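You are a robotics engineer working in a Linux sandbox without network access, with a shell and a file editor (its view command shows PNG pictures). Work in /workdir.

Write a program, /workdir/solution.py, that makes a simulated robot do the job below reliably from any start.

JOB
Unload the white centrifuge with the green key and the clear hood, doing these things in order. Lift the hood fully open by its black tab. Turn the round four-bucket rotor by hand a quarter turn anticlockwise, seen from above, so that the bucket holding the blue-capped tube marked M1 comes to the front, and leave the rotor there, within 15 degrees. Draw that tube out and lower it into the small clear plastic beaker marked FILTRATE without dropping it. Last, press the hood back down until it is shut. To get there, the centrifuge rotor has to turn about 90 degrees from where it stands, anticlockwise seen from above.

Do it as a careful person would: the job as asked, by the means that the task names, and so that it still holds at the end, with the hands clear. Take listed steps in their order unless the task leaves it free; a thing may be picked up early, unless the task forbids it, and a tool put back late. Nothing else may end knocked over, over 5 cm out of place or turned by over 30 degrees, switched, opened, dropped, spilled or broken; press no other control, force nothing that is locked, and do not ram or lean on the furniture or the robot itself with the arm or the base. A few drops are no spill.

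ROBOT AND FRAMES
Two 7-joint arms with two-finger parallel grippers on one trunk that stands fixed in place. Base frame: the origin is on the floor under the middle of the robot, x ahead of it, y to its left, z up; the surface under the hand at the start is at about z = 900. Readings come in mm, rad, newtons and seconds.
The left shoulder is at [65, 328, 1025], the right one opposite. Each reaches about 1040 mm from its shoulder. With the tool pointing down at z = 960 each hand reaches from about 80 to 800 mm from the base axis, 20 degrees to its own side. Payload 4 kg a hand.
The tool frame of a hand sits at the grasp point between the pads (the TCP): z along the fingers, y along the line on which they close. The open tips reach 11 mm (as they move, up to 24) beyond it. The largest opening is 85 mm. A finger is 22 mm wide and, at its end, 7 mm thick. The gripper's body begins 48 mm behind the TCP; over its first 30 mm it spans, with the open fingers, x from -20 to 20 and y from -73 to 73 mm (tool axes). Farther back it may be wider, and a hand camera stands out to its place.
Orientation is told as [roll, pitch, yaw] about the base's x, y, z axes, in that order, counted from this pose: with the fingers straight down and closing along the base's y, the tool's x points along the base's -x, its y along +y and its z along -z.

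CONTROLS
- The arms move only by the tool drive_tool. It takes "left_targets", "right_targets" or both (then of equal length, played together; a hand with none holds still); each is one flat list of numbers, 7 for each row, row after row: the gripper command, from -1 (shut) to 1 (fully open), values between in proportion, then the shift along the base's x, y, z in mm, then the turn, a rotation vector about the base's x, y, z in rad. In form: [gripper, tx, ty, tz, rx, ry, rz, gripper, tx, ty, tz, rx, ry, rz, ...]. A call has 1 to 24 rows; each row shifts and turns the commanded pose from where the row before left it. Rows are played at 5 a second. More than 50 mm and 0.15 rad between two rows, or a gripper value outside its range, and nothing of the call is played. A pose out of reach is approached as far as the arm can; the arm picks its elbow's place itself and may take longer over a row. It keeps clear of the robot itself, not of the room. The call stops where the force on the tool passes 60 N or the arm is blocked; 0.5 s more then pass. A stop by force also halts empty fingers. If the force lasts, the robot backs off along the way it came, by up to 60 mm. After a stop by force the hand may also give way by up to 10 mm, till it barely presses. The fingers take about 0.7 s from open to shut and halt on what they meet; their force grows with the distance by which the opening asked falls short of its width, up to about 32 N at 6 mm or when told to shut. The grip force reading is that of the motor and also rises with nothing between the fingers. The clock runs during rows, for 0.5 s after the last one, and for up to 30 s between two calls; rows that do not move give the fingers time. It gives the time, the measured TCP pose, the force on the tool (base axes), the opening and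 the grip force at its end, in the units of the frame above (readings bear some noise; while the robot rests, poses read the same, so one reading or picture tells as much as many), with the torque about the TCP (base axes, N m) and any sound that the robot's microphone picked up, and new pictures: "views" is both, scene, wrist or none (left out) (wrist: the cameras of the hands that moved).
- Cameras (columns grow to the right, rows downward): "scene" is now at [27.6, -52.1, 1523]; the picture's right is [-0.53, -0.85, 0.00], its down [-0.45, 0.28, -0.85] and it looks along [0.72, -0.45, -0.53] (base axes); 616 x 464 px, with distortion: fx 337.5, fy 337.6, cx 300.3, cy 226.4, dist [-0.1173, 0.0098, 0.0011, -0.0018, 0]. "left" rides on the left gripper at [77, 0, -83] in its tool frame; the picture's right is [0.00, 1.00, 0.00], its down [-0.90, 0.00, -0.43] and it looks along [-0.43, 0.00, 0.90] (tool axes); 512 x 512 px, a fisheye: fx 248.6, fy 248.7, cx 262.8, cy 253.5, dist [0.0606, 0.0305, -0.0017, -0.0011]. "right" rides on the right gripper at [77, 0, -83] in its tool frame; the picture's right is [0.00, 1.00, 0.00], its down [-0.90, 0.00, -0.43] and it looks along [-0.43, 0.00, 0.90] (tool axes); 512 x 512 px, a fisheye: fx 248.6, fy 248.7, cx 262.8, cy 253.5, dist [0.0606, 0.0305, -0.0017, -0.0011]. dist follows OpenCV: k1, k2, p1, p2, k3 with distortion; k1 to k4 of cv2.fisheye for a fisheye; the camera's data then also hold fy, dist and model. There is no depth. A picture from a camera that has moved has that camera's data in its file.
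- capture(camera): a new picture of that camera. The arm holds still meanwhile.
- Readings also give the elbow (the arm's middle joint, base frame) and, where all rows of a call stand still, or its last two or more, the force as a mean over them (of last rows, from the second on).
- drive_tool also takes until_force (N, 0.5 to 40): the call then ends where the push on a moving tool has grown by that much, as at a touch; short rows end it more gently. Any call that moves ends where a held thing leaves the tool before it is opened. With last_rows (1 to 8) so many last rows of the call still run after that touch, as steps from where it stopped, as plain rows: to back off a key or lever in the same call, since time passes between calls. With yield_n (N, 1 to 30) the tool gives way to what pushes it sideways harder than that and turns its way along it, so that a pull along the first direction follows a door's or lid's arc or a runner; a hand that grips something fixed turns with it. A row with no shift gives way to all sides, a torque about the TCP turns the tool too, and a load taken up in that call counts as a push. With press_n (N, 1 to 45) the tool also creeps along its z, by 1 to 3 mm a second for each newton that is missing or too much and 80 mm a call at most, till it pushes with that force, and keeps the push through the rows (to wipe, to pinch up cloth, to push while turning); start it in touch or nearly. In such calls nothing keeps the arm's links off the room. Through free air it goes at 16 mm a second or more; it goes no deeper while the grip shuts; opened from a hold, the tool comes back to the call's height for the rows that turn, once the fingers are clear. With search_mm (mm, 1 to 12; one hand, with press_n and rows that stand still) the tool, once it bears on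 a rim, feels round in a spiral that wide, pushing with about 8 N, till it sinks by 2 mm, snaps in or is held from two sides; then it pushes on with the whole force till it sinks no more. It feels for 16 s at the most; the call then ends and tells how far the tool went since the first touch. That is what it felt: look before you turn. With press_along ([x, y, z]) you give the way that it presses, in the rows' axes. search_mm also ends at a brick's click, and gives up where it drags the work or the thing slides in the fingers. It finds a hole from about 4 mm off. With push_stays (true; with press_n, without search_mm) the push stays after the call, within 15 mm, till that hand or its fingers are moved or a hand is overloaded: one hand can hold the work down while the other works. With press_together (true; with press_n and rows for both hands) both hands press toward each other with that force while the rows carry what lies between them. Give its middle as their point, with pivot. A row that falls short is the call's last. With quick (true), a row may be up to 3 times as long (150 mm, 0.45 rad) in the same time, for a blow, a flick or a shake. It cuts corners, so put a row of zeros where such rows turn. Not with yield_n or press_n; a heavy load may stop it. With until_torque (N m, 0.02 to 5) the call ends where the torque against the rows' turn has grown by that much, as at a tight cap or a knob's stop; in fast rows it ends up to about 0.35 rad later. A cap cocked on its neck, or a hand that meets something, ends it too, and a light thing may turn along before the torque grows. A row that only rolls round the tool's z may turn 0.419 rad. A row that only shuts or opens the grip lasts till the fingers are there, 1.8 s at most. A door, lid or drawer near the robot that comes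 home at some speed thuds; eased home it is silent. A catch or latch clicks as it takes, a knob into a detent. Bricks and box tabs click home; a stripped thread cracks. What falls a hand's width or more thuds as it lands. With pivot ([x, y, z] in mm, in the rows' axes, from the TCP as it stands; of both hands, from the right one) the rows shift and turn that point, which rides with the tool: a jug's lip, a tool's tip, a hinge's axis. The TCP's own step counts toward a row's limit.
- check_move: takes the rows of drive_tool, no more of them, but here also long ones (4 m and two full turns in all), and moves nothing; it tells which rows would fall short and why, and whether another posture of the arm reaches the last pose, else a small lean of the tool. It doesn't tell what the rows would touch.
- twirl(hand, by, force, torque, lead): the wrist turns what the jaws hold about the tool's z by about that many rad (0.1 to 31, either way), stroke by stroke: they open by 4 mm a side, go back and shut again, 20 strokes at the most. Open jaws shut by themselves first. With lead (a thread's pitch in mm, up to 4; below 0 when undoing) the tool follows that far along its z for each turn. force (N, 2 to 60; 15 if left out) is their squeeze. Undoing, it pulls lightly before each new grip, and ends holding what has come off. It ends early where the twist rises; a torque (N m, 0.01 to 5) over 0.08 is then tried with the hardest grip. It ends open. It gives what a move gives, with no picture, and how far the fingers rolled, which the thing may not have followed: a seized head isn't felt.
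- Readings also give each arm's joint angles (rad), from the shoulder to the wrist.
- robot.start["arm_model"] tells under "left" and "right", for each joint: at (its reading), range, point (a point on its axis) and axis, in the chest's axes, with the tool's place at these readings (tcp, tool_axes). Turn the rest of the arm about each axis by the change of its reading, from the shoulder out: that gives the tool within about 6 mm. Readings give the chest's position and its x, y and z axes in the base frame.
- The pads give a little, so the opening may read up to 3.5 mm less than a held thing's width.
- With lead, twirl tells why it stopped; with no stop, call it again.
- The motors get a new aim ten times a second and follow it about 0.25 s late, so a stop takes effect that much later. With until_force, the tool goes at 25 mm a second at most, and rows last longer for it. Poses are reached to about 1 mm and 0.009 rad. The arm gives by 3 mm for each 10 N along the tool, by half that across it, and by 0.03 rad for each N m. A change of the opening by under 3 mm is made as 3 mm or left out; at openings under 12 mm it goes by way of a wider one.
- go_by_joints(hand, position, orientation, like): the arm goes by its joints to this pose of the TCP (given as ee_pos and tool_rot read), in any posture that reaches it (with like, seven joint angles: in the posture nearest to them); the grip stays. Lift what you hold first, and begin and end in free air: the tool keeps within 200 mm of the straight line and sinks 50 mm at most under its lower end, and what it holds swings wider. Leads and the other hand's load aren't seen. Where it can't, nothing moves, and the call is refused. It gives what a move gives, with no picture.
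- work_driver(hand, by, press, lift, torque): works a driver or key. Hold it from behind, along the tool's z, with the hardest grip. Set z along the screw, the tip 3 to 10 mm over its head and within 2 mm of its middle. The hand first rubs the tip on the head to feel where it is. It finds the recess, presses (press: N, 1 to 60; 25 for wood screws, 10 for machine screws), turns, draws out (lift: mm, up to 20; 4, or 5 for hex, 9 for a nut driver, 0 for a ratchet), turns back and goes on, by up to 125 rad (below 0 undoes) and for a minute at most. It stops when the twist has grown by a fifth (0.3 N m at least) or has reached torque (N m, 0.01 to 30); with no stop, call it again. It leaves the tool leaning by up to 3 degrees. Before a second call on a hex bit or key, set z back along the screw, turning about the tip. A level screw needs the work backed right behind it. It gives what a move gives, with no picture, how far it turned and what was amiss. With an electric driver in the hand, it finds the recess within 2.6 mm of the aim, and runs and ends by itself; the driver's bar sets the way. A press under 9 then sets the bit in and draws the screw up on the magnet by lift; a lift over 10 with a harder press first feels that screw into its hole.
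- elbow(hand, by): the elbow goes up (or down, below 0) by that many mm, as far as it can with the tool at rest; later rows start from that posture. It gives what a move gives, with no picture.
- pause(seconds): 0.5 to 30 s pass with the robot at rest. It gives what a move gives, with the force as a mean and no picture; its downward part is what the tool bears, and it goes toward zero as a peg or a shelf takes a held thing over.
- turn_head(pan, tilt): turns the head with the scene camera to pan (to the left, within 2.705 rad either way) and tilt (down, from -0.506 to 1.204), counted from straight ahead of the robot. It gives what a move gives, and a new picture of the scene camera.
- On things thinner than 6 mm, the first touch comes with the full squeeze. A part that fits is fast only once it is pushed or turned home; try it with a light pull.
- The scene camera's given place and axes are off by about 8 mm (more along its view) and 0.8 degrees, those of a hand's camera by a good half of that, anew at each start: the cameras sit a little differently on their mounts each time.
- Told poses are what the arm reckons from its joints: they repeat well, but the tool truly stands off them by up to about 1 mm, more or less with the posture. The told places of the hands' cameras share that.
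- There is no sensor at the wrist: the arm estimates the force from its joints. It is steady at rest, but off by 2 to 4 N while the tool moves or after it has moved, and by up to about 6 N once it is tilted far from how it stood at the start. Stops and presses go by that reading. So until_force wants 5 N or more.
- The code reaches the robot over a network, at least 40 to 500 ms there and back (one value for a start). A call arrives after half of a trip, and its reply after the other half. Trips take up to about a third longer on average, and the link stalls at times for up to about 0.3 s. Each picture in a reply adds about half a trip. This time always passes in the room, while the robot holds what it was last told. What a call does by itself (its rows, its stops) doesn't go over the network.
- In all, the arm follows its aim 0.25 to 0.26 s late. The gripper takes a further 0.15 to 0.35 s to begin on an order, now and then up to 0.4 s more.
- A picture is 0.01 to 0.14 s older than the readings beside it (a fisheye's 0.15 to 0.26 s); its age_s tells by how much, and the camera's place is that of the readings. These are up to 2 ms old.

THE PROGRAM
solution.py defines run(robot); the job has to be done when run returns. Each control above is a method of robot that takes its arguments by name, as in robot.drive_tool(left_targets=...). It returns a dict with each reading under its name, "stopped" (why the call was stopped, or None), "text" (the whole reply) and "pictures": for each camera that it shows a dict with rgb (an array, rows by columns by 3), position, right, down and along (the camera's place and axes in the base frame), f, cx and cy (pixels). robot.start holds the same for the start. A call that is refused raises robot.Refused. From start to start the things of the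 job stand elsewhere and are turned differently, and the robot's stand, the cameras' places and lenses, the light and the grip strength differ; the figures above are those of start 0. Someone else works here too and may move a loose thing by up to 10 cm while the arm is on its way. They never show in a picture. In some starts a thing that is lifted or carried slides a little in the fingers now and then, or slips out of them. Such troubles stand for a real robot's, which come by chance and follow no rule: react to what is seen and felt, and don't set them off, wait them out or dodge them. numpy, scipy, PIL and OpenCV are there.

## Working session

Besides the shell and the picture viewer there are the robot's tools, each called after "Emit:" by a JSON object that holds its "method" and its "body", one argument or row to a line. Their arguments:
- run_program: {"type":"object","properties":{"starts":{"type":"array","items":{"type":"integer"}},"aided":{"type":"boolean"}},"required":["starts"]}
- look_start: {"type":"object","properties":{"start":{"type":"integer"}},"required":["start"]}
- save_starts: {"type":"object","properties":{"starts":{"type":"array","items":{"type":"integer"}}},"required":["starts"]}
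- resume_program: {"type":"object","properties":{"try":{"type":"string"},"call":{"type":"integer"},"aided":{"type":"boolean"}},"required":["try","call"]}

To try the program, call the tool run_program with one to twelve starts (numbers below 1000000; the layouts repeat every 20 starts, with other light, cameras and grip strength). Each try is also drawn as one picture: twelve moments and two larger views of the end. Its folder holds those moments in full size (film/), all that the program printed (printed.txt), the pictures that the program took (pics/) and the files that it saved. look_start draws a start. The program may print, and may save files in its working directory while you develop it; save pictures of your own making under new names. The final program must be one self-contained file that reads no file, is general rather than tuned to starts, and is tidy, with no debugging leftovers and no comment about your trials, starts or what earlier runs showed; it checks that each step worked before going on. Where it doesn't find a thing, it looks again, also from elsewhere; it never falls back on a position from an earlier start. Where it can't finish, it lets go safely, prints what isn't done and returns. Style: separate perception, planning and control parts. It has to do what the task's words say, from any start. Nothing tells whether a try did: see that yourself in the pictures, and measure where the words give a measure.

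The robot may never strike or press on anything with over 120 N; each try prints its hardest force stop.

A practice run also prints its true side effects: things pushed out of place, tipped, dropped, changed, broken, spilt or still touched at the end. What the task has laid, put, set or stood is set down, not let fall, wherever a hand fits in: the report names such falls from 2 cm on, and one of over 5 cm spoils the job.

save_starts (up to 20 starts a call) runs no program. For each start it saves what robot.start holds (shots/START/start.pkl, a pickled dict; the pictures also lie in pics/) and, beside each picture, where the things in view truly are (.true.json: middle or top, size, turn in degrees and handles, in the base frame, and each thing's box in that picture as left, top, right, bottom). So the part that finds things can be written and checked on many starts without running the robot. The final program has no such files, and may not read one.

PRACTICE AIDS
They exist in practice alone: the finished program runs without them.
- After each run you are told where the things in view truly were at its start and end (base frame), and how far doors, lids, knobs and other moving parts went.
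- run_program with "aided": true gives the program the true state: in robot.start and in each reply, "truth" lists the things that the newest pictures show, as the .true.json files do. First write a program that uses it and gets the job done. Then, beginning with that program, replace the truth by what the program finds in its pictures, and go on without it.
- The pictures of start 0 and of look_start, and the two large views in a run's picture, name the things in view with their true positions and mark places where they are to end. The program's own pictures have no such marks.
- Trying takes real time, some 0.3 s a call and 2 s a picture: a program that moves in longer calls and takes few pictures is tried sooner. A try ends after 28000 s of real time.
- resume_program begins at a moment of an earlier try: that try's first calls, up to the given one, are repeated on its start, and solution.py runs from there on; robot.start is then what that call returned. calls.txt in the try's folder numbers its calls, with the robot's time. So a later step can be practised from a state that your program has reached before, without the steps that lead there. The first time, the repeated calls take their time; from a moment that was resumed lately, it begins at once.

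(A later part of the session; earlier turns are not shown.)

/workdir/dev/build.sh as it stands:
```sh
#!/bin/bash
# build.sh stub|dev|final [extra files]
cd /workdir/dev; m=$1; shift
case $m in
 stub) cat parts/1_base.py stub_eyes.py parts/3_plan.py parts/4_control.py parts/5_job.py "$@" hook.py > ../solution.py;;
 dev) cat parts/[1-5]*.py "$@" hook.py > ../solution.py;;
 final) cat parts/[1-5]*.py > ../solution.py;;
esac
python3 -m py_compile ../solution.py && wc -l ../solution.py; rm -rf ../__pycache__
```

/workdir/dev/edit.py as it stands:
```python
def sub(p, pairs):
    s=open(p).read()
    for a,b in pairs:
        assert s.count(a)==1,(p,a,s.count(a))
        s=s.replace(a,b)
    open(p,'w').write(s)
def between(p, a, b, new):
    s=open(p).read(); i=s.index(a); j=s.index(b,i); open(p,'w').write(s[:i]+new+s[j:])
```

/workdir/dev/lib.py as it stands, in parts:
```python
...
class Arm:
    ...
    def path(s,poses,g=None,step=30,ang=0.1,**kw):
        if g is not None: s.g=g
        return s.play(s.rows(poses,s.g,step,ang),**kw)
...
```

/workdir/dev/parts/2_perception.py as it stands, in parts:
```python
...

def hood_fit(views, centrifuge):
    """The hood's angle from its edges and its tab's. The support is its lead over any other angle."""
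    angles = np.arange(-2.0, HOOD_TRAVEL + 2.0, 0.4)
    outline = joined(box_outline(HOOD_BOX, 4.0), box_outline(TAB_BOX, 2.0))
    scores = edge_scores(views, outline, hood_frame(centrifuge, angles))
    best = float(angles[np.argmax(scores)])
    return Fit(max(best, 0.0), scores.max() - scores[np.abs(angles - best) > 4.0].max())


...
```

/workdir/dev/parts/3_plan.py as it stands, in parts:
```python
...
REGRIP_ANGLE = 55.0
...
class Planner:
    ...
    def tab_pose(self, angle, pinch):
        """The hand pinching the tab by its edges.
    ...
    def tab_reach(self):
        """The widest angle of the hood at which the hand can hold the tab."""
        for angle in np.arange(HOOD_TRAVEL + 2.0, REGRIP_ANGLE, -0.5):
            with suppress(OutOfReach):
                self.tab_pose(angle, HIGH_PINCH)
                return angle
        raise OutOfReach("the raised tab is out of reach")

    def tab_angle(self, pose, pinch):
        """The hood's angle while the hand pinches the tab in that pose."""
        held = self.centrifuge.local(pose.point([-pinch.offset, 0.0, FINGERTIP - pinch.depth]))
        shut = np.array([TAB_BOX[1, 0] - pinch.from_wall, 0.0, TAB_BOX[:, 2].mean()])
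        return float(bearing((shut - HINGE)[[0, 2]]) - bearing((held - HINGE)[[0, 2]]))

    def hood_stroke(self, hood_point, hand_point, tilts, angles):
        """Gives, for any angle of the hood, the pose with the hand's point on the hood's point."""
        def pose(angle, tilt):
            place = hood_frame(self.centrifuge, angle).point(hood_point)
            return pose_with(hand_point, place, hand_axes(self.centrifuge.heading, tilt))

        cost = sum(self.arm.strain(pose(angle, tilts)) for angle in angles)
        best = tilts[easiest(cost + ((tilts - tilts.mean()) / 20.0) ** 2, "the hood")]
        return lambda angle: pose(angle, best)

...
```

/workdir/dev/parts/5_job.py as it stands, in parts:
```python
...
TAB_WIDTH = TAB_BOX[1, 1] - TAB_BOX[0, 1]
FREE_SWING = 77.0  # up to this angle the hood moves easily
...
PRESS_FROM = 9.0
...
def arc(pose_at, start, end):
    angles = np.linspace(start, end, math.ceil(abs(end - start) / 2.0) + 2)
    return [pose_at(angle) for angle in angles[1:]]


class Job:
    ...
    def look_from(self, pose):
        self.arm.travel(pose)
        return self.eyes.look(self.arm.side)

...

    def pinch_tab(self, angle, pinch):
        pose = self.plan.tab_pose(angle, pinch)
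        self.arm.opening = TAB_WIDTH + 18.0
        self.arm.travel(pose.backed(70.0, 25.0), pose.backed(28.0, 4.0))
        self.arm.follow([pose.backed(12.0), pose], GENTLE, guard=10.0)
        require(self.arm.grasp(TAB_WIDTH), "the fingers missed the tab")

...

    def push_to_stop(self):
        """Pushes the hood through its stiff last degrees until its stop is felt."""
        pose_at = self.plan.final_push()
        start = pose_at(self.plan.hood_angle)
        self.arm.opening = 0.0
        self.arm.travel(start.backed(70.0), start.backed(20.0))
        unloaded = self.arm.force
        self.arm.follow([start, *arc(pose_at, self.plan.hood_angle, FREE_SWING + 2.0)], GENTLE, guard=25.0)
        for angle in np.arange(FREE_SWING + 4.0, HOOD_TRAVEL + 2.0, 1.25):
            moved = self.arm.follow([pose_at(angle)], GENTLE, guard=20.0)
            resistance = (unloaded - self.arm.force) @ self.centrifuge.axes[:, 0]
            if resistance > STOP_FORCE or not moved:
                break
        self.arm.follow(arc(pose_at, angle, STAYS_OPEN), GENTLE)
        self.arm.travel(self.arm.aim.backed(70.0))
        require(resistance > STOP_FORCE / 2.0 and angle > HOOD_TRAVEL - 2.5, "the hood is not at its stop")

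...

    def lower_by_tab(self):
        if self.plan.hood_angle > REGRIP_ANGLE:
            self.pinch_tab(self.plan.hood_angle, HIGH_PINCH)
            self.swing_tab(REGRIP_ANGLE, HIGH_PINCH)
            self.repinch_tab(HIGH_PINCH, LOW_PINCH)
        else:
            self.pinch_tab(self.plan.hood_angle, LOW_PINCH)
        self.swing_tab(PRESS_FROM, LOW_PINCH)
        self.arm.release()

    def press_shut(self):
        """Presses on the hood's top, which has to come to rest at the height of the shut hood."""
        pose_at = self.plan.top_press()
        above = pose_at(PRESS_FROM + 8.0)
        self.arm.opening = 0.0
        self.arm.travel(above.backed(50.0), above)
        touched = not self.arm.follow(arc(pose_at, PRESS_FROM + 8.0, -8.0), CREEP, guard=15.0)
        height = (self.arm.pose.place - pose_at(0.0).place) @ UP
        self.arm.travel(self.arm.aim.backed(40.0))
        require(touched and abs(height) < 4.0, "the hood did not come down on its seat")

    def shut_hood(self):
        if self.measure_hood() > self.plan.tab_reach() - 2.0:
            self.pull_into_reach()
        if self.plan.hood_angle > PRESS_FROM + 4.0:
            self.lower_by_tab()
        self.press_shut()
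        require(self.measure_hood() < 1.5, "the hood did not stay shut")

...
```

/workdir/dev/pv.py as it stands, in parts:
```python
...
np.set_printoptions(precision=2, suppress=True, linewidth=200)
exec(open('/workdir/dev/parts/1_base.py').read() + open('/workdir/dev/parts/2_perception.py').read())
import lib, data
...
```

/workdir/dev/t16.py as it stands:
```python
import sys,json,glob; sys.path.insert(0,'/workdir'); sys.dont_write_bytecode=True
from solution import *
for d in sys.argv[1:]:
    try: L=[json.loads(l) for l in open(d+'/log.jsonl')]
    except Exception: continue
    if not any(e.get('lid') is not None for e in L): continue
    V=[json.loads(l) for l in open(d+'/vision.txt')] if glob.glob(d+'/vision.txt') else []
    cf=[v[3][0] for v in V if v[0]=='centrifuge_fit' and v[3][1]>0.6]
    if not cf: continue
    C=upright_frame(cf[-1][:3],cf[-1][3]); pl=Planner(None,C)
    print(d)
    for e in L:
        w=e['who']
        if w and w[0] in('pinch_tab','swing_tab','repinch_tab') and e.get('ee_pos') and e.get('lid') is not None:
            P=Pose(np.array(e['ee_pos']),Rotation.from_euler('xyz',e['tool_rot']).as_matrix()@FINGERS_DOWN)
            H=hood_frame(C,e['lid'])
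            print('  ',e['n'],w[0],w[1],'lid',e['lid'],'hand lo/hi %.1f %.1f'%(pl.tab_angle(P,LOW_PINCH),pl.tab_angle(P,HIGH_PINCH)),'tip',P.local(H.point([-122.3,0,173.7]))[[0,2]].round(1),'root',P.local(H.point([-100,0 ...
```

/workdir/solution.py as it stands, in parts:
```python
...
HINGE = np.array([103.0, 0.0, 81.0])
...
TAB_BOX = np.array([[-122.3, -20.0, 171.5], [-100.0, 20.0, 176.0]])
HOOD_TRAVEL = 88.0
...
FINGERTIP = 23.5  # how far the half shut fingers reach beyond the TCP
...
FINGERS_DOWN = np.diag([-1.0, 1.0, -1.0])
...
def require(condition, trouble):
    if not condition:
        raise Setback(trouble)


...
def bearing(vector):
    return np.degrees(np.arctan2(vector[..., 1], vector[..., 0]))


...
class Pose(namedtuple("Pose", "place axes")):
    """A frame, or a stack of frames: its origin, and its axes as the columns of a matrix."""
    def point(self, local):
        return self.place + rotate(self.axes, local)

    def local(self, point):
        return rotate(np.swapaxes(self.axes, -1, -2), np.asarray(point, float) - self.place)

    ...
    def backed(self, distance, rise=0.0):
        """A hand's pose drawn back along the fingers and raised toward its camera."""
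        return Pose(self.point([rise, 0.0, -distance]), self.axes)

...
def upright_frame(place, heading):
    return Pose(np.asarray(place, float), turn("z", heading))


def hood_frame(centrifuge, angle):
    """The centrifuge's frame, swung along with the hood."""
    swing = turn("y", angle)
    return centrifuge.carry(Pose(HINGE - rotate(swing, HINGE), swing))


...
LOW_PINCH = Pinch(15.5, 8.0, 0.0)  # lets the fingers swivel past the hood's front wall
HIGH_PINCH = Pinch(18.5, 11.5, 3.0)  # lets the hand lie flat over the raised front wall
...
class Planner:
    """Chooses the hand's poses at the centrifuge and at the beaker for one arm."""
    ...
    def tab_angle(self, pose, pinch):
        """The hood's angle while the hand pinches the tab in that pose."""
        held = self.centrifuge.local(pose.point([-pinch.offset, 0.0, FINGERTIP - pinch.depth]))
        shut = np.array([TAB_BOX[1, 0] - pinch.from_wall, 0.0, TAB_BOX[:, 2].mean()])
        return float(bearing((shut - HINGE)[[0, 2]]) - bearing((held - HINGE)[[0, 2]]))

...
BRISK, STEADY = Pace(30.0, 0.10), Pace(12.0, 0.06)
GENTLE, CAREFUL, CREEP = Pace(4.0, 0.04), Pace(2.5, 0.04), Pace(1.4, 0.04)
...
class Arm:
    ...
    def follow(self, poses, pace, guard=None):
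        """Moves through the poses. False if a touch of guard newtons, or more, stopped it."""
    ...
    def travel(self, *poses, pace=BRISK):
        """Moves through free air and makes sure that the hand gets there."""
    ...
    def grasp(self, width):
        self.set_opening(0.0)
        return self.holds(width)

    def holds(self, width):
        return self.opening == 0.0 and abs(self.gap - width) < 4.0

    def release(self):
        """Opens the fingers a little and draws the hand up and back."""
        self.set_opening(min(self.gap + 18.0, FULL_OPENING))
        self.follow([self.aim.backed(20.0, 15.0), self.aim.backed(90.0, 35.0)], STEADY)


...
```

Emit:
{"method": "resume_program", "body": {
  "try": "023_start131",
  "call": 107
}}

```text
start 131: the program ran to its end; ended at 217 s after 0 calls; force stops 0; side effects: centrifuge lid is still touched; picture: runs/028_start131/film.png
truly, at the start (base frame, mm): centrifuge lid middle [744.0, -490.0, 1047.0], turned to -0.0 degrees (shut 0.0, open 88.0); centrifuge rotor middle [746.0, -491.0, 996.0], turned to -0.0 degrees (shut 0.0, open 360.0); centrifuge tube middle [780.0, -457.0, 1031.0], turned 45.0 degrees; plastic beaker middle [554.0, -269.0, 935.0], turned -84.0 degrees; centrifuge start key middle [602.0, -432.0, 963.0], slid to -0.0 (shut 0.0, open 3.0); centrifuge tube middle [637.0, -197.0, 941.0], turned -141.0 degrees; mud bench third unit top drawer middle [433.0, -433.0, 768.0], slid to 0.0 (shut 0.0, open 400.0); centrifuge tube middle [670.0, -165.0, 941.0], turned -131.0 degrees; tube rack middle [686.0, -148.0, 915.0], turned -135.0 degrees; centrifuge middle [721.0, -467.0, 968.0], turned -135.0 degrees; centrifuge tube middle [702.0, -132.0, 941.0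], turned -133.0 degrees
truly, at the end (base frame, mm): centrifuge lid middle [847.0, -593.0, 1100.0], turned to 76.5 degrees (shut 0.0, open 88.0); centrifuge rotor middle [746.0, -491.0, 996.0], turned to 89.2 degrees (shut 0.0, open 360.0); centrifuge tube middle [556.0, -266.0, 941.0], turned 135.0 degrees; plastic beaker middle [555.0, -268.0, 935.0], turned -84.0 degrees; centrifuge plug middle [862.0, -678.0, 1100.0], turned -135.0 degrees; centrifuge cord middle [834.0, -655.0, 978.0]; water bath plug middle [1099.0, -441.0, 1100.0], turned -135.0 degrees; centrifuge middle [721.0, -467.0, 968.0], turned -135.0 degrees; centrifuge start key middle [602.0, -432.0, 963.0], slid to -0.0 (shut 0.0, open 3.0); water bath cord middle [1078.0, -374.0, 966.0]
truly, parts that move: centrifuge lid turns from 0 (shut) to 88 (open) degrees: -0 at the start, -0 to 86.6 on the way, 76.5 at the end; centrifuge rotor turns from 0 (shut) to 360 (open) degrees: -0 at the start, -0 to 89.2 on the way, 89.2 at the end; centrifuge start key slides from 0 (shut) to 3 (open) mm: -0 at the start, -0 to -0 on the way, -0 at the end; mud bench third unit top drawer slides from 0 (shut) to 400 (open) mm: 0 at the start, 0 to 0 on the way, 0 at the end; water bath start key slides from 0 (shut) to 3 (open) mm: -0 at the start, -0 to -0 on the way, -0 at the end; filter vent valve turns from 0 (shut) to 90 (open) degrees: 90 at the start, 90 to 90 on the way, 90 at the end; water bath temp dial turns from 0 (shut) to 180 (open) degrees: 0 at the start, 0 to 0 on the way, 0 at the end; water bath hood turns from 0 (shut) to 88 (open) degrees: -0 at the start, -0 to -0 on the way, -0 at the end
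[842.9, -589.1, 1221.5] [0.004, 1.154, 2.353] 39.6 [1.9, -1.1, 3.7]
```

Emit:
{"method": "resume_program", "body": {
  "try": "023_start131",
  "call": 108
}}

```text
start 131: the program ran to its end; ended at 219 s after 0 calls; force stops 0; side effects: centrifuge lid is still touched; picture: runs/029_start131/film.png
truly, at the start (base frame, mm): centrifuge lid middle [744.0, -490.0, 1047.0], turned to -0.0 degrees (shut 0.0, open 88.0); centrifuge rotor middle [746.0, -491.0, 996.0], turned to -0.0 degrees (shut 0.0, open 360.0); centrifuge tube middle [780.0, -457.0, 1031.0], turned 45.0 degrees; plastic beaker middle [554.0, -269.0, 935.0], turned -84.0 degrees; centrifuge start key middle [602.0, -432.0, 963.0], slid to -0.0 (shut 0.0, open 3.0); centrifuge tube middle [637.0, -197.0, 941.0], turned -141.0 degrees; mud bench third unit top drawer middle [433.0, -433.0, 768.0], slid to 0.0 (shut 0.0, open 400.0); centrifuge tube middle [670.0, -165.0, 941.0], turned -131.0 degrees; tube rack middle [686.0, -148.0, 915.0], turned -135.0 degrees; centrifuge middle [721.0, -467.0, 968.0], turned -135.0 degrees; centrifuge tube middle [702.0, -132.0, 941.0], turned -133.0 degrees
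truly, at the end (base frame, mm): centrifuge lid middle [810.0, -556.0, 1105.0], turned to 52.1 degrees (shut 0.0, open 88.0); centrifuge rotor middle [746.0, -491.0, 996.0], turned to 89.2 degrees (shut 0.0, open 360.0); centrifuge tube middle [556.0, -266.0, 941.0], turned 135.0 degrees; plastic beaker middle [555.0, -268.0, 935.0], turned -84.0 degrees; centrifuge plug middle [862.0, -678.0, 1100.0], turned -135.0 degrees; centrifuge cord middle [822.0, -648.0, 977.0]; centrifuge middle [721.0, -467.0, 968.0], turned -135.0 degrees; centrifuge start key middle [602.0, -432.0, 963.0], slid to -0.0 (shut 0.0, open 3.0); water bath plug middle [1099.0, -441.0, 1100.0], turned -135.0 degrees; water bath cord middle [1078.0, -374.0, 966.0]
truly, parts that move: centrifuge lid turns from 0 (shut) to 88 (open) degrees: -0 at the start, -0 to 76.5 on the way, 52.1 at the end; centrifuge rotor turns from 0 (shut) to 360 (open) degrees: -0 at the start, -0 to 89.2 on the way, 89.2 at the end; centrifuge start key slides from 0 (shut) to 3 (open) mm: -0 at the start, -0 to -0 on the way, -0 at the end; mud bench third unit top drawer slides from 0 (shut) to 400 (open) mm: 0 at the start, 0 to 0 on the way, 0 at the end
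[777.5, -523.3, 1223.3] [0.005, 1.009, 2.353] 39.6 [5.5, -0.7, 4.3]
```

```bash
cd /workdir/dev; ./build.sh final
```

```text
1400 ../solution.py
```

```bash
cd /workdir/dev; cat > t15.py <<'E'
import sys; sys.path.insert(0,'/workdir'); sys.dont_write_bytecode=True
from solution import *
C=upright_frame([746,-491.3,900],-45)
for pos,rot,ang in (([842.9,-589.1,1221.5],[0.004,1.154,2.353],76.5),([777.5,-523.3,1223.3],[0.005,1.009,2.353],52.1),([774.8,-521.0,1221.0],[0.007,1.005,2.351],50.6)):
    P=Pose(np.array(pos),Rotation.from_euler('xyz',rot).as_matrix()@FINGERS_DOWN)
    pl=Planner(None,C)
    H=hood_frame(C,ang)
    print('hand angle lo/hi',round(pl.tab_angle(P,LOW_PINCH),1),round(pl.tab_angle(P,HIGH_PINCH),1),'true',ang,[P.local(H.point(c)).round(1) for c in ([-122.3,0,173.7],[-100,0,173.7])])
E
python3 t15.py; python3 t16.py ../runs/021* ../runs/019* ../runs/017* | grep -v "lift_by" | cut -c1-170 | grep -E "runs|swing|pinch_tab" | awk 'NR<=90'
```

```text
hand angle lo/hi 78.8 78.1 true 76.5 [array([ 1.4, -0.7,  2.5]), array([-16.4,  -0.7,  16.1])]
hand angle lo/hi 56.1 55.3 true 52.1 [array([-10.2,  -0.3,  -2. ]), array([-17.8,  -0.5,  18.9])]
hand angle lo/hi 55.2 54.3 true 50.6 [array([-11.2,  -0.6,  -4.4]), array([-18.1,  -0.8,  16.7])]
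../runs/021_start10
   23 swing_tab _sw lid 10.7 hand lo/hi 10.5 10.2 tip [-3.2  9. ] root [ 9.6 27.3] gap 39.9 F [-5. -3.] 
   48 swing_tab _sw lid 54.9 hand lo/hi 54.9 54.0 tip [2.8 9. ] root [-5.4 29.8] gap 39.9 F [-6. -1.] 
   52 swing_tab _sw lid 77.0 hand lo/hi 77.3 76.5 tip [ 2.4 10.7] root [-14.5  25.3] gap 39.9 F [-13.  -2.] 
   217 pinch_tab lower_by_tab lid 77.1 hand lo/hi 72.9 72.2 tip [-4.8 33.6] root [-22.   47.8] gap 58.5 F [-2.  0.] 
   218 pinch_tab lower_by_tab lid 77.1 hand lo/hi 78.7 78.0 tip [-0.8  6. ] root [-18.   20.2] gap 58.5 F [-2. -1.] 
   219 pinch_tab lower_by_tab lid 77.0 hand lo/hi 78.5 77.8 tip [-1.   6.4] root [-18.1  20.7] gap 39.9 F [-2. -1.] 
   220 swing_tab _sw lid 52.9 hand lo/hi 55.7 54.9 tip [-8.4  3.1] root [-16.  24.] gap 39.9 F [-1.  2.] 
   221 repinch_tab lower_by_tab lid 52.9 hand lo/hi 55.6 54.8 tip [-7.5  2.9] root [-15.2  23.8] gap 50.1 F [0. 1.] 
   222 repinch_tab lower_by_tab lid 52.9 hand lo/hi 54.9 54.1 tip [-3.6  3.1] root [-11.2  24. ] gap 50.1 F [0. 1.] 
   223 repinch_tab lower_by_tab lid 52.8 hand lo/hi 54.8 54.0 tip [-3.8  3.2] root [-11.4  24.1] gap 39.9 F [0. 1.] 
   224 swing_tab _sw lid 14.1 hand lo/hi 17.6 17.2 tip [-18.    5.7] root [-7.3 25.3] gap 39.9 F [9. 1.] 
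   253 pinch_tab lower_by_tab lid 14.1 hand lo/hi 15.7 15.4 tip [-7.4 37. ] root [ 3.7 56.3] gap 58.5 F [-2.  2.] 
   254 pinch_tab lower_by_tab lid 14.1 hand lo/hi 14.1 13.8 tip [-3.6  9.1] root [ 7.6 28.4] gap 58.5 F [-1.  1.] 
   255 pinch_tab lower_by_tab lid 14.1 hand lo/hi 14.1 13.8 tip [-3.5  9.2] root [ 7.6 28.5] gap 39.9 F [-2.  0.] 
   256 swing_tab _sw lid 9.2 hand lo/hi 9.2 9.0 tip [-4.4  9.5] root [ 8.7 27.5] gap 39.9 F [-1.  1.] 
../runs/021_start12
   21 swing_tab _sw lid 38.8 hand lo/hi 38.1 37.3 tip [3.8 8.6] root [ 2.3 30.8] gap 40.1 F [-3. -8.] 
   46 swing_tab _sw lid 55.4 hand lo/hi 54.8 53.9 tip [ 6.5 11.2] root [-5.9 29.7] gap 40.1 F [-1. -5.] 
   50 swing_tab _sw lid 77.9 hand lo/hi 77.1 76.6 tip [ 5.5 17.5] root [-16.4  21.7] gap 40.1 F [-10. -10.] 
   172 pinch_tab lower_by_tab lid 77.4 hand lo/hi 71.2 70.7 tip [-1.7 39. ] root [-23.7  43. ] gap 58.0 F [ 3. -6.] 
   173 pinch_tab lower_by_tab lid 77.4 hand lo/hi 77.9 77.5 tip [ 2.  10.9] root [-20.   14.9] gap 58.0 F [ 1. -6.] 
   174 pinch_tab lower_by_tab lid 77.4 hand lo/hi 77.9 77.5 tip [ 2.  11.2] root [-19.9  15.2] gap 40.1 F [ 2. -7.] 
   175 swing_tab _sw lid 53.8 hand lo/hi 55.8 55.0 tip [-3.5  4.7] root [-15.9  23.2] gap 40.1 F [ 4. -3.] 
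   176 repinch_tab lower_by_tab lid 53.7 hand lo/hi 55.6 54.8 tip [-2.9  4.4] root [-15.2  23. ] gap 50.4 F [ 2. -6.] 
   177 repinch_tab lower_by_tab lid 53.7 hand lo/hi 54.8 54.0 tip [2.4 5.1] root [-9.5 24. ] gap 50.4 F [ 2. -6.] 
   178 repinch_tab lower_by_tab lid 53.8 hand lo/hi 54.8 54.0 tip [2.3 5.5] root [-9.6 24.3] gap 40.1 F [ 2. -6.] 
   179 swing_tab _sw lid 47.7 hand lo/hi 49.1 48.3 tip [-0.7  4.2] root [-8.9 24.9] gap 40.1 F [ 5. -5.] 
   212 pinch_tab lower_by_tab lid 47.5 hand lo/hi 44.1 43.4 tip [-2.3 36.6] root [-9.9 57.6] gap 58.3 F [ 3. -4.] 
   213 pinch_tab lower_by_tab lid 47.5 hand lo/hi 47.7 46.8 tip [1.8 8.6] root [-5.8 29.5] gap 58.3 F [ 2. -6.] 
   214 pinch_tab lower_by_tab lid 47.5 hand lo/hi 47.7 46.9 tip [1.4 8.7] root [-6.2 29.6] gap 40.1 F [ 1. -6.] 
   215 swing_tab _sw lid 7.7 hand lo/hi 9.1 8.8 tip [-10.2   9.1] root [ 3.4 26.9] gap 40.1 F [ 9. -2.] 
../runs/021_start19
   21 swing_tab _sw lid 10.1 hand lo/hi 10.2 10.0 tip [-4.4 10.2] root [ 8.2 28.6] gap 40.0 F [-4. -4.] 
   48 swing_tab _sw lid 55.6 hand lo/hi 54.8 54.1 tip [ 6.9 13.7] root [-10.1  28.2] gap 40.0 F [-5. -5.] 
   52 swing_tab _sw lid 72.9 hand lo/hi 72.0 71.6 tip [ 1.6 17. ] root [-20.3  21.1] gap 40.4 F [-9. -8.] 
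   181 pinch_tab lower_by_tab lid 60.7 hand lo/hi 54.7 54.1 tip [-5.3 39.8] root [-24.9  50.5] gap 58.4 F [-2. -4.] 
   182 pinch_tab lower_by_tab lid 60.7 hand lo/hi 61.1 60.5 tip [-1.2 11.1] root [-20.7  21.9] gap 58.4 F [-1. -4.] 
   183 pinch_tab lower_by_tab lid 60.5 hand lo/hi 60.9 60.2 tip [-1.2 11.3] root [-20.7  22.1] gap 40.0 F [-0. -3.] 
   184 swing_tab _sw lid 55.1 hand lo/hi 55.9 55.2 tip [-2.4  9.9] root [-19.5  24.1] gap 40.0 F [ 1. -3.] 
   185 repinch_tab lower_by_tab lid 55.1 hand lo/hi 55.8 55.1 tip [-0.8  9.9] root [-18.   24.2] gap 49.6 F [-1. -4.] 
   186 repinch_tab lower_by_tab lid 55.1 hand lo/hi 55.3 54.5 tip [ 3.4 10.9] root [-13.6  25.3] gap 49.6 F [-1. -4.] 
   187 repinch_tab lower_by_tab lid 55.1 hand lo/hi 55.3 54.5 tip [ 3.7 10.7] root [-13.3  25.2] gap 40.0 F [ 0. -4.] 
   188 swing_tab _sw lid 27.8 hand lo/hi 29.7 29.0 tip [-7.6  5.7] root [-6.6 28. ] gap 40.0 F [ 2. -2.] 
   219 pinch_tab lower_by_tab lid 27.7 hand lo/hi 26.5 25.9 tip [-4.2 37. ] root [-2.5 59.3] gap 58.4 F [-2. -0.] 
   220 pinch_tab lower_by_tab lid 27.7 hand lo/hi 27.5 26.9 tip [0.2 8.8] root [ 1.9 31. ] gap 58.0 F [-4. -1.] 
   221 pinch_tab lower_by_tab lid 27.7 hand lo/hi 27.5 26.9 tip [0.  9.2] root [ 1.8 31.5] gap 40.0 F [-3. -1.] 
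   222 swing_tab _sw lid 8.6 hand lo/hi 9.0 8.8 tip [-5.7 10.4] root [ 7.5 28.4] gap 40.0 F [-1.  2.] 
../runs/021_start3
   21 swing_tab _sw lid 39.3 hand lo/hi 39.0 38.3 tip [0.9 9.7] root [ 0.2 32. ] gap 40.0 F [-5. -1.] 
   48 swing_tab _sw lid 55.2 hand lo/hi 54.7 53.8 tip [5.1 9.6] root [-3.2 30.3] gap 40.0 F [-4. -2.] 
   52 swing_tab _sw lid 77.3 hand lo/hi 77.1 76.4 tip [ 4.5 12. ] root [-12.6  26.5] gap 40.0 F [-11.  -0.] 
   168 pinch_tab lower_by_tab lid 77.3 hand lo/hi 72.2 71.5 tip [-4.3 37.8] root [-21.4  52. ] gap 58.4 F [-1.  0.] 
   169 pinch_tab lower_by_tab lid 77.3 hand lo/hi 78.0 77.3 tip [-0.1  9.6] root [-17.2  23.8] gap 58.4 F [-1.  0.] 
   170 pinch_tab lower_by_tab lid 77.1 hand lo/hi 77.9 77.2 tip [-0.8  9.5] root [-18.   23.7] gap 40.0 F [-3.  1.] 
   171 swing_tab _sw lid 54.3 hand lo/hi 56.0 55.2 tip [-5.7  7. ] root [-14.   27.6] gap 40.0 F [0. 4.] 
   172 repinch_tab lower_by_tab lid 54.2 hand lo/hi 55.8 55.0 tip [-4.   5.9] root [-12.   26.7] gap 50.4 F [-1.  1.] 
   173 repinch_tab lower_by_tab lid 54.2 hand lo/hi 55.4 54.6 tip [-1.4  5.9] root [-9.4 26.7] gap 50.4 F [-0.  1.] 
   174 repinch_tab lower_by_tab lid 54.2 hand lo/hi 55.3 54.5 tip [-1.2  6.1] root [-9.3 26.9] gap 40.0 F [1. 1.] 
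   175 swing_tab _sw lid 18.0 hand lo/hi 20.1 19.6 tip [-11.3   6.6] root [-2.2 27. ] gap 40.0 F [5. 1.] 
   204 pinch_tab lower_by_tab lid 17.9 hand lo/hi 18.8 18.4 tip [-5.9 37.6] root [ 3.7 57.8] gap 58.4 F [-1.  1.] 
   205 pinch_tab lower_by_tab lid 17.9 hand lo/hi 17.7 17.3 tip [-1.9 10.4] root [ 7.6 30.6] gap 58.4 F [-1.  1.] 
   206 pinch_tab lower_by_tab lid 17.9 hand lo/hi 17.7 17.3 tip [-2. 11.] root [ 7.6 31.2] gap 40.0 F [-5.  2.] 
   207 swing_tab _sw lid 9.3 hand lo/hi 9.3 9.0 tip [-3.5 11.2] root [ 9.5 29.3] gap 40.0 F [-0.  3.] 
../runs/019_start1
../runs/019_start10
../runs/019_start2
../runs/019_start6
../runs/019_start7
   138 pinch_tab lower_by_tab lid 77.3 hand lo/hi 70.8 70.3 tip [-1.8 40.4] root [-23.2  46.8] gap 58.5 F [-0.  2.] 
   139 pinch_tab lower_by_tab lid 77.3 hand lo/hi 77.5 77.0 tip [ 1.6 12. ] root [-19.7  18.4] gap 58.5 F [-2.  1.] 
   140 pinch_tab lower_by_tab lid 77.2 hand lo/hi 77.4 77.0 tip [ 1.5 11.9] root [-19.8  18.4] gap 39.9 F [-2.  1.] 
   141 swing_tab lower_by_tab lid 53.3 hand lo/hi 55.7 54.8 tip [-6.8  4.7] root [-17.3  24.4] gap 39.9 F [1. 6.] 
   142 repinch_tab lower_by_tab lid 53.1 hand lo/hi 55.4 54.6 tip [-6.3  4.4] root [-16.7  24.1] gap 49.5 F [1. 2.] 
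   143 repinch_tab lower_by_tab lid 53.1 hand lo/hi 54.6 53.8 tip [-0.5  4.2] root [-10.6  24.2] gap 49.5 F [1. 1.] 
   144 repinch_tab lower_by_tab lid 53.2 hand lo/hi 54.6 53.8 tip [-0.3  4.6] root [-10.3  24.5] gap 39.9 F [-0.  1.] 
   145 swing_tab lower_by_tab lid 5.2 hand lo/hi 8.5 8.3 tip [-18.7   9.1] root [-4.3 26.2] gap 39.9 F [10.  4.] 
../runs/017_start19Traceback (most recent call last):
  File "/workdir/dev/t16.py", line 17, in <module>
    print('  ',e['n'],w[0],w[1],'lid',e['lid'],'hand lo/hi %.1f %.1f'%(pl.tab_angle(P,LOW_PINCH),pl.tab_angle(P,HIGH_PINCH)),'tip',P.local(H.point([-122.3,0,173.7]))[[0,2]].round(1),'root',P.local(H.point([-100,0,173.7]))[[0,2]].round(1),'gap',e['finger_gap'],'F',(C.axes.T@e['wrist_force'])[[0,2]].round(0),e['stop'] or '')
                           ~^^^
IndexError: list index out of range
```

```bash
cd /workdir/dev; rm -rf ../tmp/parts_v3; cp -r parts ../tmp/parts_v3; python3 - <<'E'
from edit import sub, between
sub('parts/2_perception.py',[('''def hood_fit(views, centrifuge):
    """The hood's angle from its edges and its tab's. The support is its lead over any other angle."""
    angles = np.arange(-2.0, HOOD_TRAVEL + 2.0, 0.4)
''','''def hood_fit(views, centrifuge, span=(-2.0, HOOD_TRAVEL + 2.0)):
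    """The hood's angle from its edges and its tab's. The support is its lead over any other angle."""
    angles = np.linspace(*span, 231)
''')])
between('parts/5_job.py','    def pinch_tab(self','    def push_to_stop(self','''    def pinch_tab(self, pinch):
        """Measures the hood's angle once more from close by, and pinches the tab there."""
        expected = min(self.plan.hood_angle, self.plan.tab_reach())
        self.arm.opening = TAB_WIDTH + 18.0
        view = self.look_from(self.plan.tab_pose(expected, pinch).backed(70.0, 25.0))
        seen, lead = hood_fit([view], self.centrifuge, (expected - 7.0, expected + 7.0))
        self.plan.hood_angle = min(seen, self.plan.tab_reach()) if lead > 0.1 else expected
        pose = self.plan.tab_pose(self.plan.hood_angle, pinch)
        self.arm.travel(pose.backed(28.0, 4.0), pace=STEADY)
        self.arm.follow([pose.backed(12.0), pose], GENTLE, guard=10.0)
        require(self.arm.grasp(TAB_WIDTH), "the fingers missed the tab")

    def swing_by_tab(self, end, pinch):
        self.pinch_tab(pinch)
        path = arc(lambda angle: self.plan.tab_pose(angle, pinch), self.plan.hood_angle, end)
        require(self.arm.follow(path, STEADY) and self.arm.holds(TAB_WIDTH), "the tab left the fingers")
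        self.plan.hood_angle = end
        self.arm.release()

    def lift_by_tab(self):
        if self.plan.hood_angle < REGRIP_ANGLE:
            self.swing_by_tab(REGRIP_ANGLE, LOW_PINCH)
        self.swing_by_tab(min(FREE_SWING, self.plan.tab_reach() - 3.5), HIGH_PINCH)

''')
between('parts/5_job.py','    def lower_by_tab(self','    def press_shut(self','')
sub('parts/5_job.py',[('''        if self.plan.hood_angle > PRESS_FROM + 4.0:
            self.lower_by_tab()
''','''        if self.plan.hood_angle > REGRIP_ANGLE:
            self.swing_by_tab(REGRIP_ANGLE, HIGH_PINCH)
        if self.plan.hood_angle > PRESS_FROM + 4.0:
            self.swing_by_tab(PRESS_FROM, LOW_PINCH)
''')])
between('parts/3_plan.py','    def tab_angle(self','    def hood_stroke(self','')
E
cat > t16.py <<'E'
import sys,json,glob; sys.path.insert(0,'/workdir'); sys.dont_write_bytecode=True
from solution import *
def tab_angle(C,pose,pinch):
    held=C.local(pose.point([-pinch.offset,0.0,FINGERTIP-pinch.depth]))
    shut=np.array([TAB_BOX[1,0]-pinch.from_wall,0.0,TAB_BOX[:,2].mean()])
    return float(bearing((shut-HINGE)[[0,2]])-bearing((held-HINGE)[[0,2]]))
for d in sys.argv[1:]:
    L=[json.loads(l) for l in open(d+'/log.jsonl')]
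    V=[json.loads(l) for l in open(d+'/vision.txt')]
    cf=[v[3][0] for v in V if v[0]=='centrifuge_fit' and v[3][1]>0.6]
    hf=[v[3] for v in V if v[0]=='hood_fit' and v[1][0]=='pinch_tab']
    C=upright_frame(cf[-1][:3],cf[-1][3]); print(d); k=0
    for i,e in enumerate(L):
        w=e['who']
        if e['call']=='capture' and 'pinch_tab' in w:
            print('   look: true',e.get('lid'),'seen',hf[k],end=''); k+=1
        if w and w[0]=='swing_by_tab' and e.get('ee_pos') and (e['stop'] or L[i+1]['finger_gap']>45) and e['finger_gap']<45:
            P=Pose(np.array(e['ee_pos']),Rotation.from_euler('xyz',e['tool_rot']).as_matrix()@FINGERS_DOWN)
            s=''
            if e.get('lid') is not None:
                H=hood_frame(C,e['lid']); s='tip %s root %s'%(P.local(H.point([-122.3,0,173.7]))[[0,2]].round(1),P.local(H.point([-100,0,173.7]))[[0,2]].round(1))
            print(' | end lid',e.get('lid'),'hand lo/hi %.1f %.1f'%(tab_angle(C,P,LOW_PINCH),tab_angle(C,P,HIGH_PINCH)),s,'F',(C.axes.T@e['wrist_force'])[[0,2]].round(0),e['stop'] or '')
E
./build.sh dev
```

```text
1434 ../solution.py
```

Emit:
{"method": "run_program", "body": {
  "starts": [131,63,10,12,19],
  "aided": true
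}}

```text
start 131: the program ran to its end; ended at 274 s after 132 calls; force stops 0; side effects: none; picture: runs/030_start131/film.png
truly, at the start (base frame, mm): centrifuge lid middle [744.0, -490.0, 1047.0], turned to -0.0 degrees (shut 0.0, open 88.0); centrifuge rotor middle [746.0, -491.0, 996.0], turned to -0.0 degrees (shut 0.0, open 360.0); centrifuge tube middle [780.0, -457.0, 1031.0], turned 45.0 degrees; plastic beaker middle [554.0, -269.0, 935.0], turned -84.0 degrees; centrifuge start key middle [602.0, -432.0, 963.0], slid to -0.0 (shut 0.0, open 3.0); centrifuge tube middle [637.0, -197.0, 941.0], turned -141.0 degrees; mud bench third unit top drawer middle [433.0, -433.0, 768.0], slid to 0.0 (shut 0.0, open 400.0); centrifuge tube middle [670.0, -165.0, 941.0], turned -131.0 degrees; tube rack middle [686.0, -148.0, 915.0], turned -135.0 degrees; centrifuge middle [721.0, -467.0, 968.0], turned -135.0 degrees; centrifuge tube middle [702.0, -132.0, 941.0], turned -133.0 degrees
truly, at the end (base frame, mm): centrifuge lid middle [744.0, -490.0, 1047.0], turned to -0.0 degrees (shut 0.0, open 88.0); centrifuge rotor middle [746.0, -491.0, 996.0], turned to 87.6 degrees (shut 0.0, open 360.0); centrifuge tube middle [555.0, -270.0, 941.0], turned 128.0 degrees; plastic beaker middle [554.0, -269.0, 935.0], turned -84.0 degrees; centrifuge start key middle [602.0, -432.0, 963.0], slid to -0.0 (shut 0.0, open 3.0); centrifuge tube middle [637.0, -197.0, 941.0], turned -141.0 degrees; centrifuge tube middle [670.0, -165.0, 941.0], turned -131.0 degrees; centrifuge middle [721.0, -467.0, 968.0], turned -135.0 degrees; centrifuge tube middle [702.0, -132.0, 941.0], turned -133.0 degrees; tube rack middle [686.0, -148.0, 915.0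], turned -135.0 degrees; water bath start key middle [871.0, -136.0, 959.0], slid to -0.0 (shut 0.0, open 3.0); mud bench third unit top drawer middle [433.0, -433.0, 768.0], slid to 0.0 (shut 0.0, open 400.0)
truly, parts that move: centrifuge lid turns from 0 (shut) to 88 (open) degrees: -0 at the start, -0 to 86.5 on the way, -0 at the end; centrifuge rotor turns from 0 (shut) to 360 (open) degrees: -0 at the start, -0.1 to 87.6 on the way, 87.6 at the end; centrifuge start key slides from 0 (shut) to 3 (open) mm: -0 at the start, -0 to -0 on the way, -0 at the end; mud bench third unit top drawer slides from 0 (shut) to 400 (open) mm: 0 at the start, 0 to 0 on the way, 0 at the end; water bath start key slides from 0 (shut) to 3 (open) mm: -0 at the start, -0 to -0 on the way, -0 at the end; filter vent valve turns from 0 (shut) to 90 (open) degrees: 90 at the start, 90 to 90 on the way, 90 at the end; water bath temp dial turns from 0 (shut) to 180 (open) degrees: 0 at the start, 0 to 0 on the way, 0 at the end; water bath hood turns from 0 (shut) to 88 (open) degrees: -0 at the start, -0 to -0 on the way, -0 at the end
Done.

start 63: the program ran to its end; ended at 299 s after 136 calls; force stops 0; side effects: none; picture: runs/030_start63/film.png
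truly, at the start (base frame, mm): centrifuge lid middle [525.0, 709.0, 1047.0], turned to -0.0 degrees (shut 0.0, open 88.0); centrifuge rotor middle [527.0, 711.0, 996.0], turned to -0.0 degrees (shut 0.0, open 360.0); centrifuge tube middle [493.0, 745.0, 1031.0], turned 135.0 degrees; plastic beaker middle [577.0, 255.0, 935.0], turned -144.0 degrees; centrifuge tube middle [168.0, 667.0, 941.0], turned -43.0 degrees; centrifuge tube middle [200.0, 634.0, 941.0], turned -41.0 degrees; centrifuge tube middle [233.0, 602.0, 941.0], turned -51.0 degrees; tube rack middle [184.0, 651.0, 915.0], turned -45.0 degrees; water bath start key middle [171.0, 836.0, 959.0], slid to -0.0 (shut 0.0, open 3.0); water bath temp dial middle [115.0, 878.0, 961.0], turned to 0.0 degrees (shut 0.0, open 180.0); water bath hood middle [199.0, 1005.0, 1061.0], turned to -0.0 degrees (shut 0.0, open 88.0); centrifuge start key middle [468.0, 567.0, 963.0], slid to -0.0 (shut 0.0, open 3.0); microfibre cloth middle [-68.0, 850.0, 901.0], its own corners [[-288.0, 870.0, 866.0], [-59.0, 642.0, 862.0], [155.0, 844.0, 903.0], [-67.0, 1071.0, 905.0]], 96% lying open; water bath middle [184.0, 990.0, 981.0], turned -45.0 degrees; centrifuge middle [502.0, 686.0, 968.0], turned -45.0 degrees
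truly, at the end (base frame, mm): centrifuge lid middle [525.0, 709.0, 1047.0], turned to -0.0 degrees (shut 0.0, open 88.0); centrifuge rotor middle [527.0, 711.0, 996.0], turned to 89.8 degrees (shut 0.0, open 360.0); centrifuge tube middle [578.0, 254.0, 941.0], turned -135.0 degrees; plastic beaker middle [577.0, 254.0, 935.0], turned -144.0 degrees; centrifuge start key middle [468.0, 567.0, 963.0], slid to -0.0 (shut 0.0, open 3.0); centrifuge tube middle [233.0, 602.0, 941.0], turned -51.0 degrees; centrifuge tube middle [200.0, 634.0, 941.0], turned -41.0 degrees; centrifuge tube middle [168.0, 667.0, 941.0], turned -43.0 degrees; centrifuge middle [502.0, 686.0, 968.0], turned -45.0 degrees; tube rack middle [184.0, 651.0, 915.0], turned -45.0 degrees; water bath start key middle [171.0, 836.0, 959.0], slid to -0.0 (shut 0.0, open 3.0); mud bench third unit top drawer middle [468.0, 398.0, 768.0], slid to 0.0 (shut 0.0, open 400.0)
truly, parts that move: centrifuge lid turns from 0 (shut) to 88 (open) degrees: -0 at the start, -0 to 86.5 on the way, -0 at the end; centrifuge rotor turns from 0 (shut) to 360 (open) degrees: -0 at the start, -0 to 89.8 on the way, 89.8 at the end; water bath start key slides from 0 (shut) to 3 (open) mm: -0 at the start, -0 to -0 on the way, -0 at the end; water bath temp dial turns from 0 (shut) to 180 (open) degrees: 0 at the start, 0 to 0 on the way, 0 at the end; water bath hood turns from 0 (shut) to 88 (open) degrees: -0 at the start, -0 to -0 on the way, -0 at the end; centrifuge start key slides from 0 (shut) to 3 (open) mm: -0 at the start, -0 to -0 on the way, -0 at the end; mud bench third unit top drawer slides from 0 (shut) to 400 (open) mm: 0 at the start, 0 to 0 on the way, 0 at the end; filter vent valve turns from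 0 (shut) to 90 (open) degrees: 90 at the start, 90 to 90 on the way, 90 at the end
Done.

start 10: the program ran to its end; ended at 270 s after 135 calls; force stops 0; side effects: none; picture: runs/030_start10/film.png
truly, at the start (base frame, mm): centrifuge lid middle [709.0, -525.0, 1047.0], turned to -0.0 degrees (shut 0.0, open 88.0); centrifuge rotor middle [711.0, -527.0, 996.0], turned to -0.0 degrees (shut 0.0, open 360.0); centrifuge tube middle [745.0, -493.0, 1031.0], turned 45.0 degrees; plastic beaker middle [228.0, -474.0, 935.0], turned -12.0 degrees; centrifuge start key middle [567.0, -468.0, 963.0], slid to -0.0 (shut 0.0, open 3.0); centrifuge tube middle [602.0, -233.0, 941.0], turned -141.0 degrees; centrifuge tube middle [634.0, -200.0, 941.0], turned -131.0 degrees; tube rack middle [651.0, -184.0, 915.0], turned -135.0 degrees; mud bench third unit top drawer middle [398.0, -468.0, 768.0], slid to 0.0 (shut 0.0, open 400.0); centrifuge tube middle [667.0, -168.0, 941.0], turned -133.0 degrees; centrifuge middle [686.0, -502.0, 968.0], turned -135.0 degrees
truly, at the end (base frame, mm): centrifuge lid middle [709.0, -525.0, 1047.0], turned to -0.0 degrees (shut 0.0, open 88.0); centrifuge rotor middle [711.0, -527.0, 996.0], turned to 87.3 degrees (shut 0.0, open 360.0); centrifuge tube middle [227.0, -474.0, 941.0], turned -173.0 degrees; plastic beaker middle [228.0, -474.0, 935.0], turned -12.0 degrees; centrifuge start key middle [567.0, -468.0, 963.0], slid to -0.0 (shut 0.0, open 3.0); centrifuge tube middle [602.0, -233.0, 941.0], turned -141.0 degrees; centrifuge tube middle [634.0, -200.0, 941.0], turned -131.0 degrees; centrifuge middle [686.0, -502.0, 968.0], turned -135.0 degrees; centrifuge tube middle [667.0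, -168.0, 941.0], turned -133.0 degrees; tube rack middle [651.0, -184.0, 915.0], turned -135.0 degrees; water bath start key middle [836.0, -171.0, 959.0], slid to -0.0 (shut 0.0, open 3.0); mud bench third unit top drawer middle [398.0, -468.0, 768.0], slid to 0.0 (shut 0.0, open 400.0)
truly, parts that move: centrifuge lid turns from 0 (shut) to 88 (open) degrees: -0 at the start, -0 to 86.5 on the way, -0 at the end; centrifuge rotor turns from 0 (shut) to 360 (open) degrees: -0 at the start, -1.2 to 87.5 on the way, 87.3 at the end; centrifuge start key slides from 0 (shut) to 3 (open) mm: -0 at the start, -0 to -0 on the way, -0 at the end; mud bench third unit top drawer slides from 0 (shut) to 400 (open) mm: 0 at the start, 0 to 0 on the way, 0 at the end; water bath start key slides from 0 (shut) to 3 (open) mm: -0 at the start, -0 to -0 on the way, -0 at the end; filter vent valve turns from 0 (shut) to 90 (open) degrees: 90 at the start, 90 to 90 on the way, 90 at the end; water bath temp dial turns from 0 (shut) to 180 (open) degrees: 0 at the start, 0 to 0 on the way, 0 at the end; water bath hood turns from 0 (shut) to 88 (open) degrees: -0 at the start, -0 to -0 on the way, -0 at the end
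Done.

start 12: the program ran to its end; ended at 329 s after 134 calls; force stops 0; side effects: none; picture: runs/030_start12/film.png
truly, at the start (base frame, mm): centrifuge lid middle [873.0, 130.0, 1047.0], turned to -0.0 degrees (shut 0.0, open 88.0); centrifuge rotor middle [875.0, 130.0, 996.0], turned to -0.0 degrees (shut 0.0, open 360.0); centrifuge tube middle [875.0, 178.0, 1031.0], turned 90.0 degrees; plastic beaker middle [486.0, -170.0, 935.0], turned -85.0 degrees; centrifuge tube middle [590.0, 353.0, 941.0], turned -88.0 degrees; centrifuge tube middle [590.0, 307.0, 941.0], turned -86.0 degrees; centrifuge tube middle [590.0, 261.0, 941.0], turned -96.0 degrees; tube rack middle [590.0, 330.0, 915.0], turned -90.0 degrees; water bath start key middle [712.0, 470.0, 959.0], slid to -0.0 (shut 0.0, open 3.0); water bath temp dial middle [702.0, 540.0, 961.0], turned to 0.0 degrees (shut 0.0, open 180.0); filter pump switch middle [761.0, -370.0, 965.0], turned to 0.0 degrees (shut 0.0, open 90.0); microfibre cloth middle [552.0, 649.0, 901.0], its own corners [[411.0, 819.0, 866.0], [412.0, 496.0, 862.0], [706.0, 487.0, 903.0], [710.0, 805.0, 905.0]], 96% lying open
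truly, at the end (base frame, mm): centrifuge lid middle [872.0, 130.0, 1047.0], turned to -0.0 degrees (shut 0.0, open 88.0); centrifuge rotor middle [875.0, 130.0, 996.0], turned to 90.0 degrees (shut 0.0, open 360.0); centrifuge tube middle [490.0, -165.0, 941.0], turned 107.0 degrees; plastic beaker middle [488.0, -168.0, 935.0], turned -85.0 degrees; centrifuge start key middle [731.0, 70.0, 963.0], slid to -0.0 (shut 0.0, open 3.0); centrifuge tube middle [590.0, 261.0, 941.0], turned -96.0 degrees; centrifuge tube middle [590.0, 307.0, 941.0], turned -86.0 degrees; centrifuge middle [840.0, 130.0, 968.0], turned -90.0 degrees; centrifuge tube middle [590.0, 353.0, 941.0], turned -88.0 degrees; tube rack middle [590.0, 330.0, 915.0], turned -90.0 degrees; mud bench third unit top drawer middle [612.0, -50.0, 768.0], slid to 0.0 (shut 0.0, open 400.0)
truly, parts that move: centrifuge lid turns from 0 (shut) to 88 (open) degrees: -0 at the start, -0 to 86.3 on the way, -0 at the end; centrifuge rotor turns from 0 (shut) to 360 (open) degrees: -0 at the start, -0 to 90.4 on the way, 90 at the end; water bath start key slides from 0 (shut) to 3 (open) mm: -0 at the start, -0 to -0 on the way, -0 at the end; water bath temp dial turns from 0 (shut) to 180 (open) degrees: 0 at the start, 0 to 0 on the way, 0 at the end; filter pump switch turns from 0 (shut) to 90 (open) degrees: 0 at the start, 0 to 0 on the way, 0 at the end; centrifuge start key slides from 0 (shut) to 3 (open) mm: -0 at the start, -0 to -0 on the way, -0 at the end; mud bench third unit top drawer slides from 0 (shut) to 400 (open) mm: 0 at the start, 0 to 0 on the way, 0 at the end; filter vent valve turns from 0 (shut) to 90 (open) degrees: 90 at the start, 90 to 90 on the way, 90 at the end
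Done.

start 19: the program ran to its end; ended at 325 s after 151 calls; force stops 0; side effects: none; picture: runs/030_start19/film.png
truly, at the start (base frame, mm): centrifuge lid middle [923.0, 80.0, 1047.0], turned to -0.0 degrees (shut 0.0, open 88.0); centrifuge rotor middle [925.0, 80.0, 996.0], turned to -0.0 degrees (shut 0.0, open 360.0); centrifuge tube middle [925.0, 128.0, 1031.0], turned 90.0 degrees; plastic beaker middle [671.0, 90.0, 935.0], turned 162.0 degrees; centrifuge tube middle [640.0, 303.0, 941.0], turned -88.0 degrees; centrifuge tube middle [640.0, 257.0, 941.0], turned -86.0 degrees; centrifuge tube middle [640.0, 211.0, 941.0], turned -96.0 degrees; tube rack middle [640.0, 280.0, 915.0], turned -90.0 degrees; microfibre cloth middle [602.0, 599.0, 901.0], its own corners [[461.0, 769.0, 866.0], [462.0, 446.0, 862.0], [756.0, 437.0, 903.0], [760.0, 755.0, 905.0]], 96% lying open; water bath start key middle [762.0, 420.0, 959.0], slid to -0.0 (shut 0.0, open 3.0); water bath temp dial middle [752.0, 490.0, 961.0], turned to 0.0 degrees (shut 0.0, open 180.0)
truly, at the end (base frame, mm): centrifuge lid middle [923.0, 80.0, 1047.0], turned to -0.0 degrees (shut 0.0, open 88.0); centrifuge rotor middle [925.0, 80.0, 996.0], turned to 90.1 degrees (shut 0.0, open 360.0); centrifuge tube middle [672.0, 88.0, 941.0], turned -156.0 degrees; plastic beaker middle [671.0, 88.0, 935.0], turned 163.0 degrees; centrifuge start key middle [781.0, 20.0, 963.0], slid to -0.0 (shut 0.0, open 3.0); centrifuge tube middle [640.0, 211.0, 941.0], turned -96.0 degrees; centrifuge tube middle [640.0, 257.0, 941.0], turned -86.0 degrees; centrifuge middle [890.0, 80.0, 968.0], turned -90.0 degrees; centrifuge tube middle [640.0, 303.0, 941.0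], turned -88.0 degrees; tube rack middle [640.0, 280.0, 915.0], turned -90.0 degrees; water bath start key middle [762.0, 420.0, 959.0], slid to -0.0 (shut 0.0, open 3.0); mud bench third unit top drawer middle [662.0, -100.0, 768.0], slid to 0.0 (shut 0.0, open 400.0)
truly, parts that move: centrifuge lid turns from 0 (shut) to 88 (open) degrees: -0 at the start, -0 to 86.3 on the way, -0 at the end; centrifuge rotor turns from 0 (shut) to 360 (open) degrees: -0 at the start, -0.3 to 90.2 on the way, 90.1 at the end; water bath start key slides from 0 (shut) to 3 (open) mm: -0 at the start, -0 to -0 on the way, -0 at the end; water bath temp dial turns from 0 (shut) to 180 (open) degrees: 0 at the start, 0 to 0 on the way, 0 at the end; centrifuge start key slides from 0 (shut) to 3 (open) mm: -0 at the start, -0 to -0 on the way, -0 at the end; mud bench third unit top drawer slides from 0 (shut) to 400 (open) mm: 0 at the start, 0 to 0 on the way, 0 at the end; water bath hood turns from 0 (shut) to 88 (open) degrees: -0 at the start, -0 to -0 on the way, -0 at the end; mud bench third unit second drawer slides from 0 (shut) to 400 (open) mm: 0 at the start, 0 to 0 on the way, 0 at the end
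Done.
```

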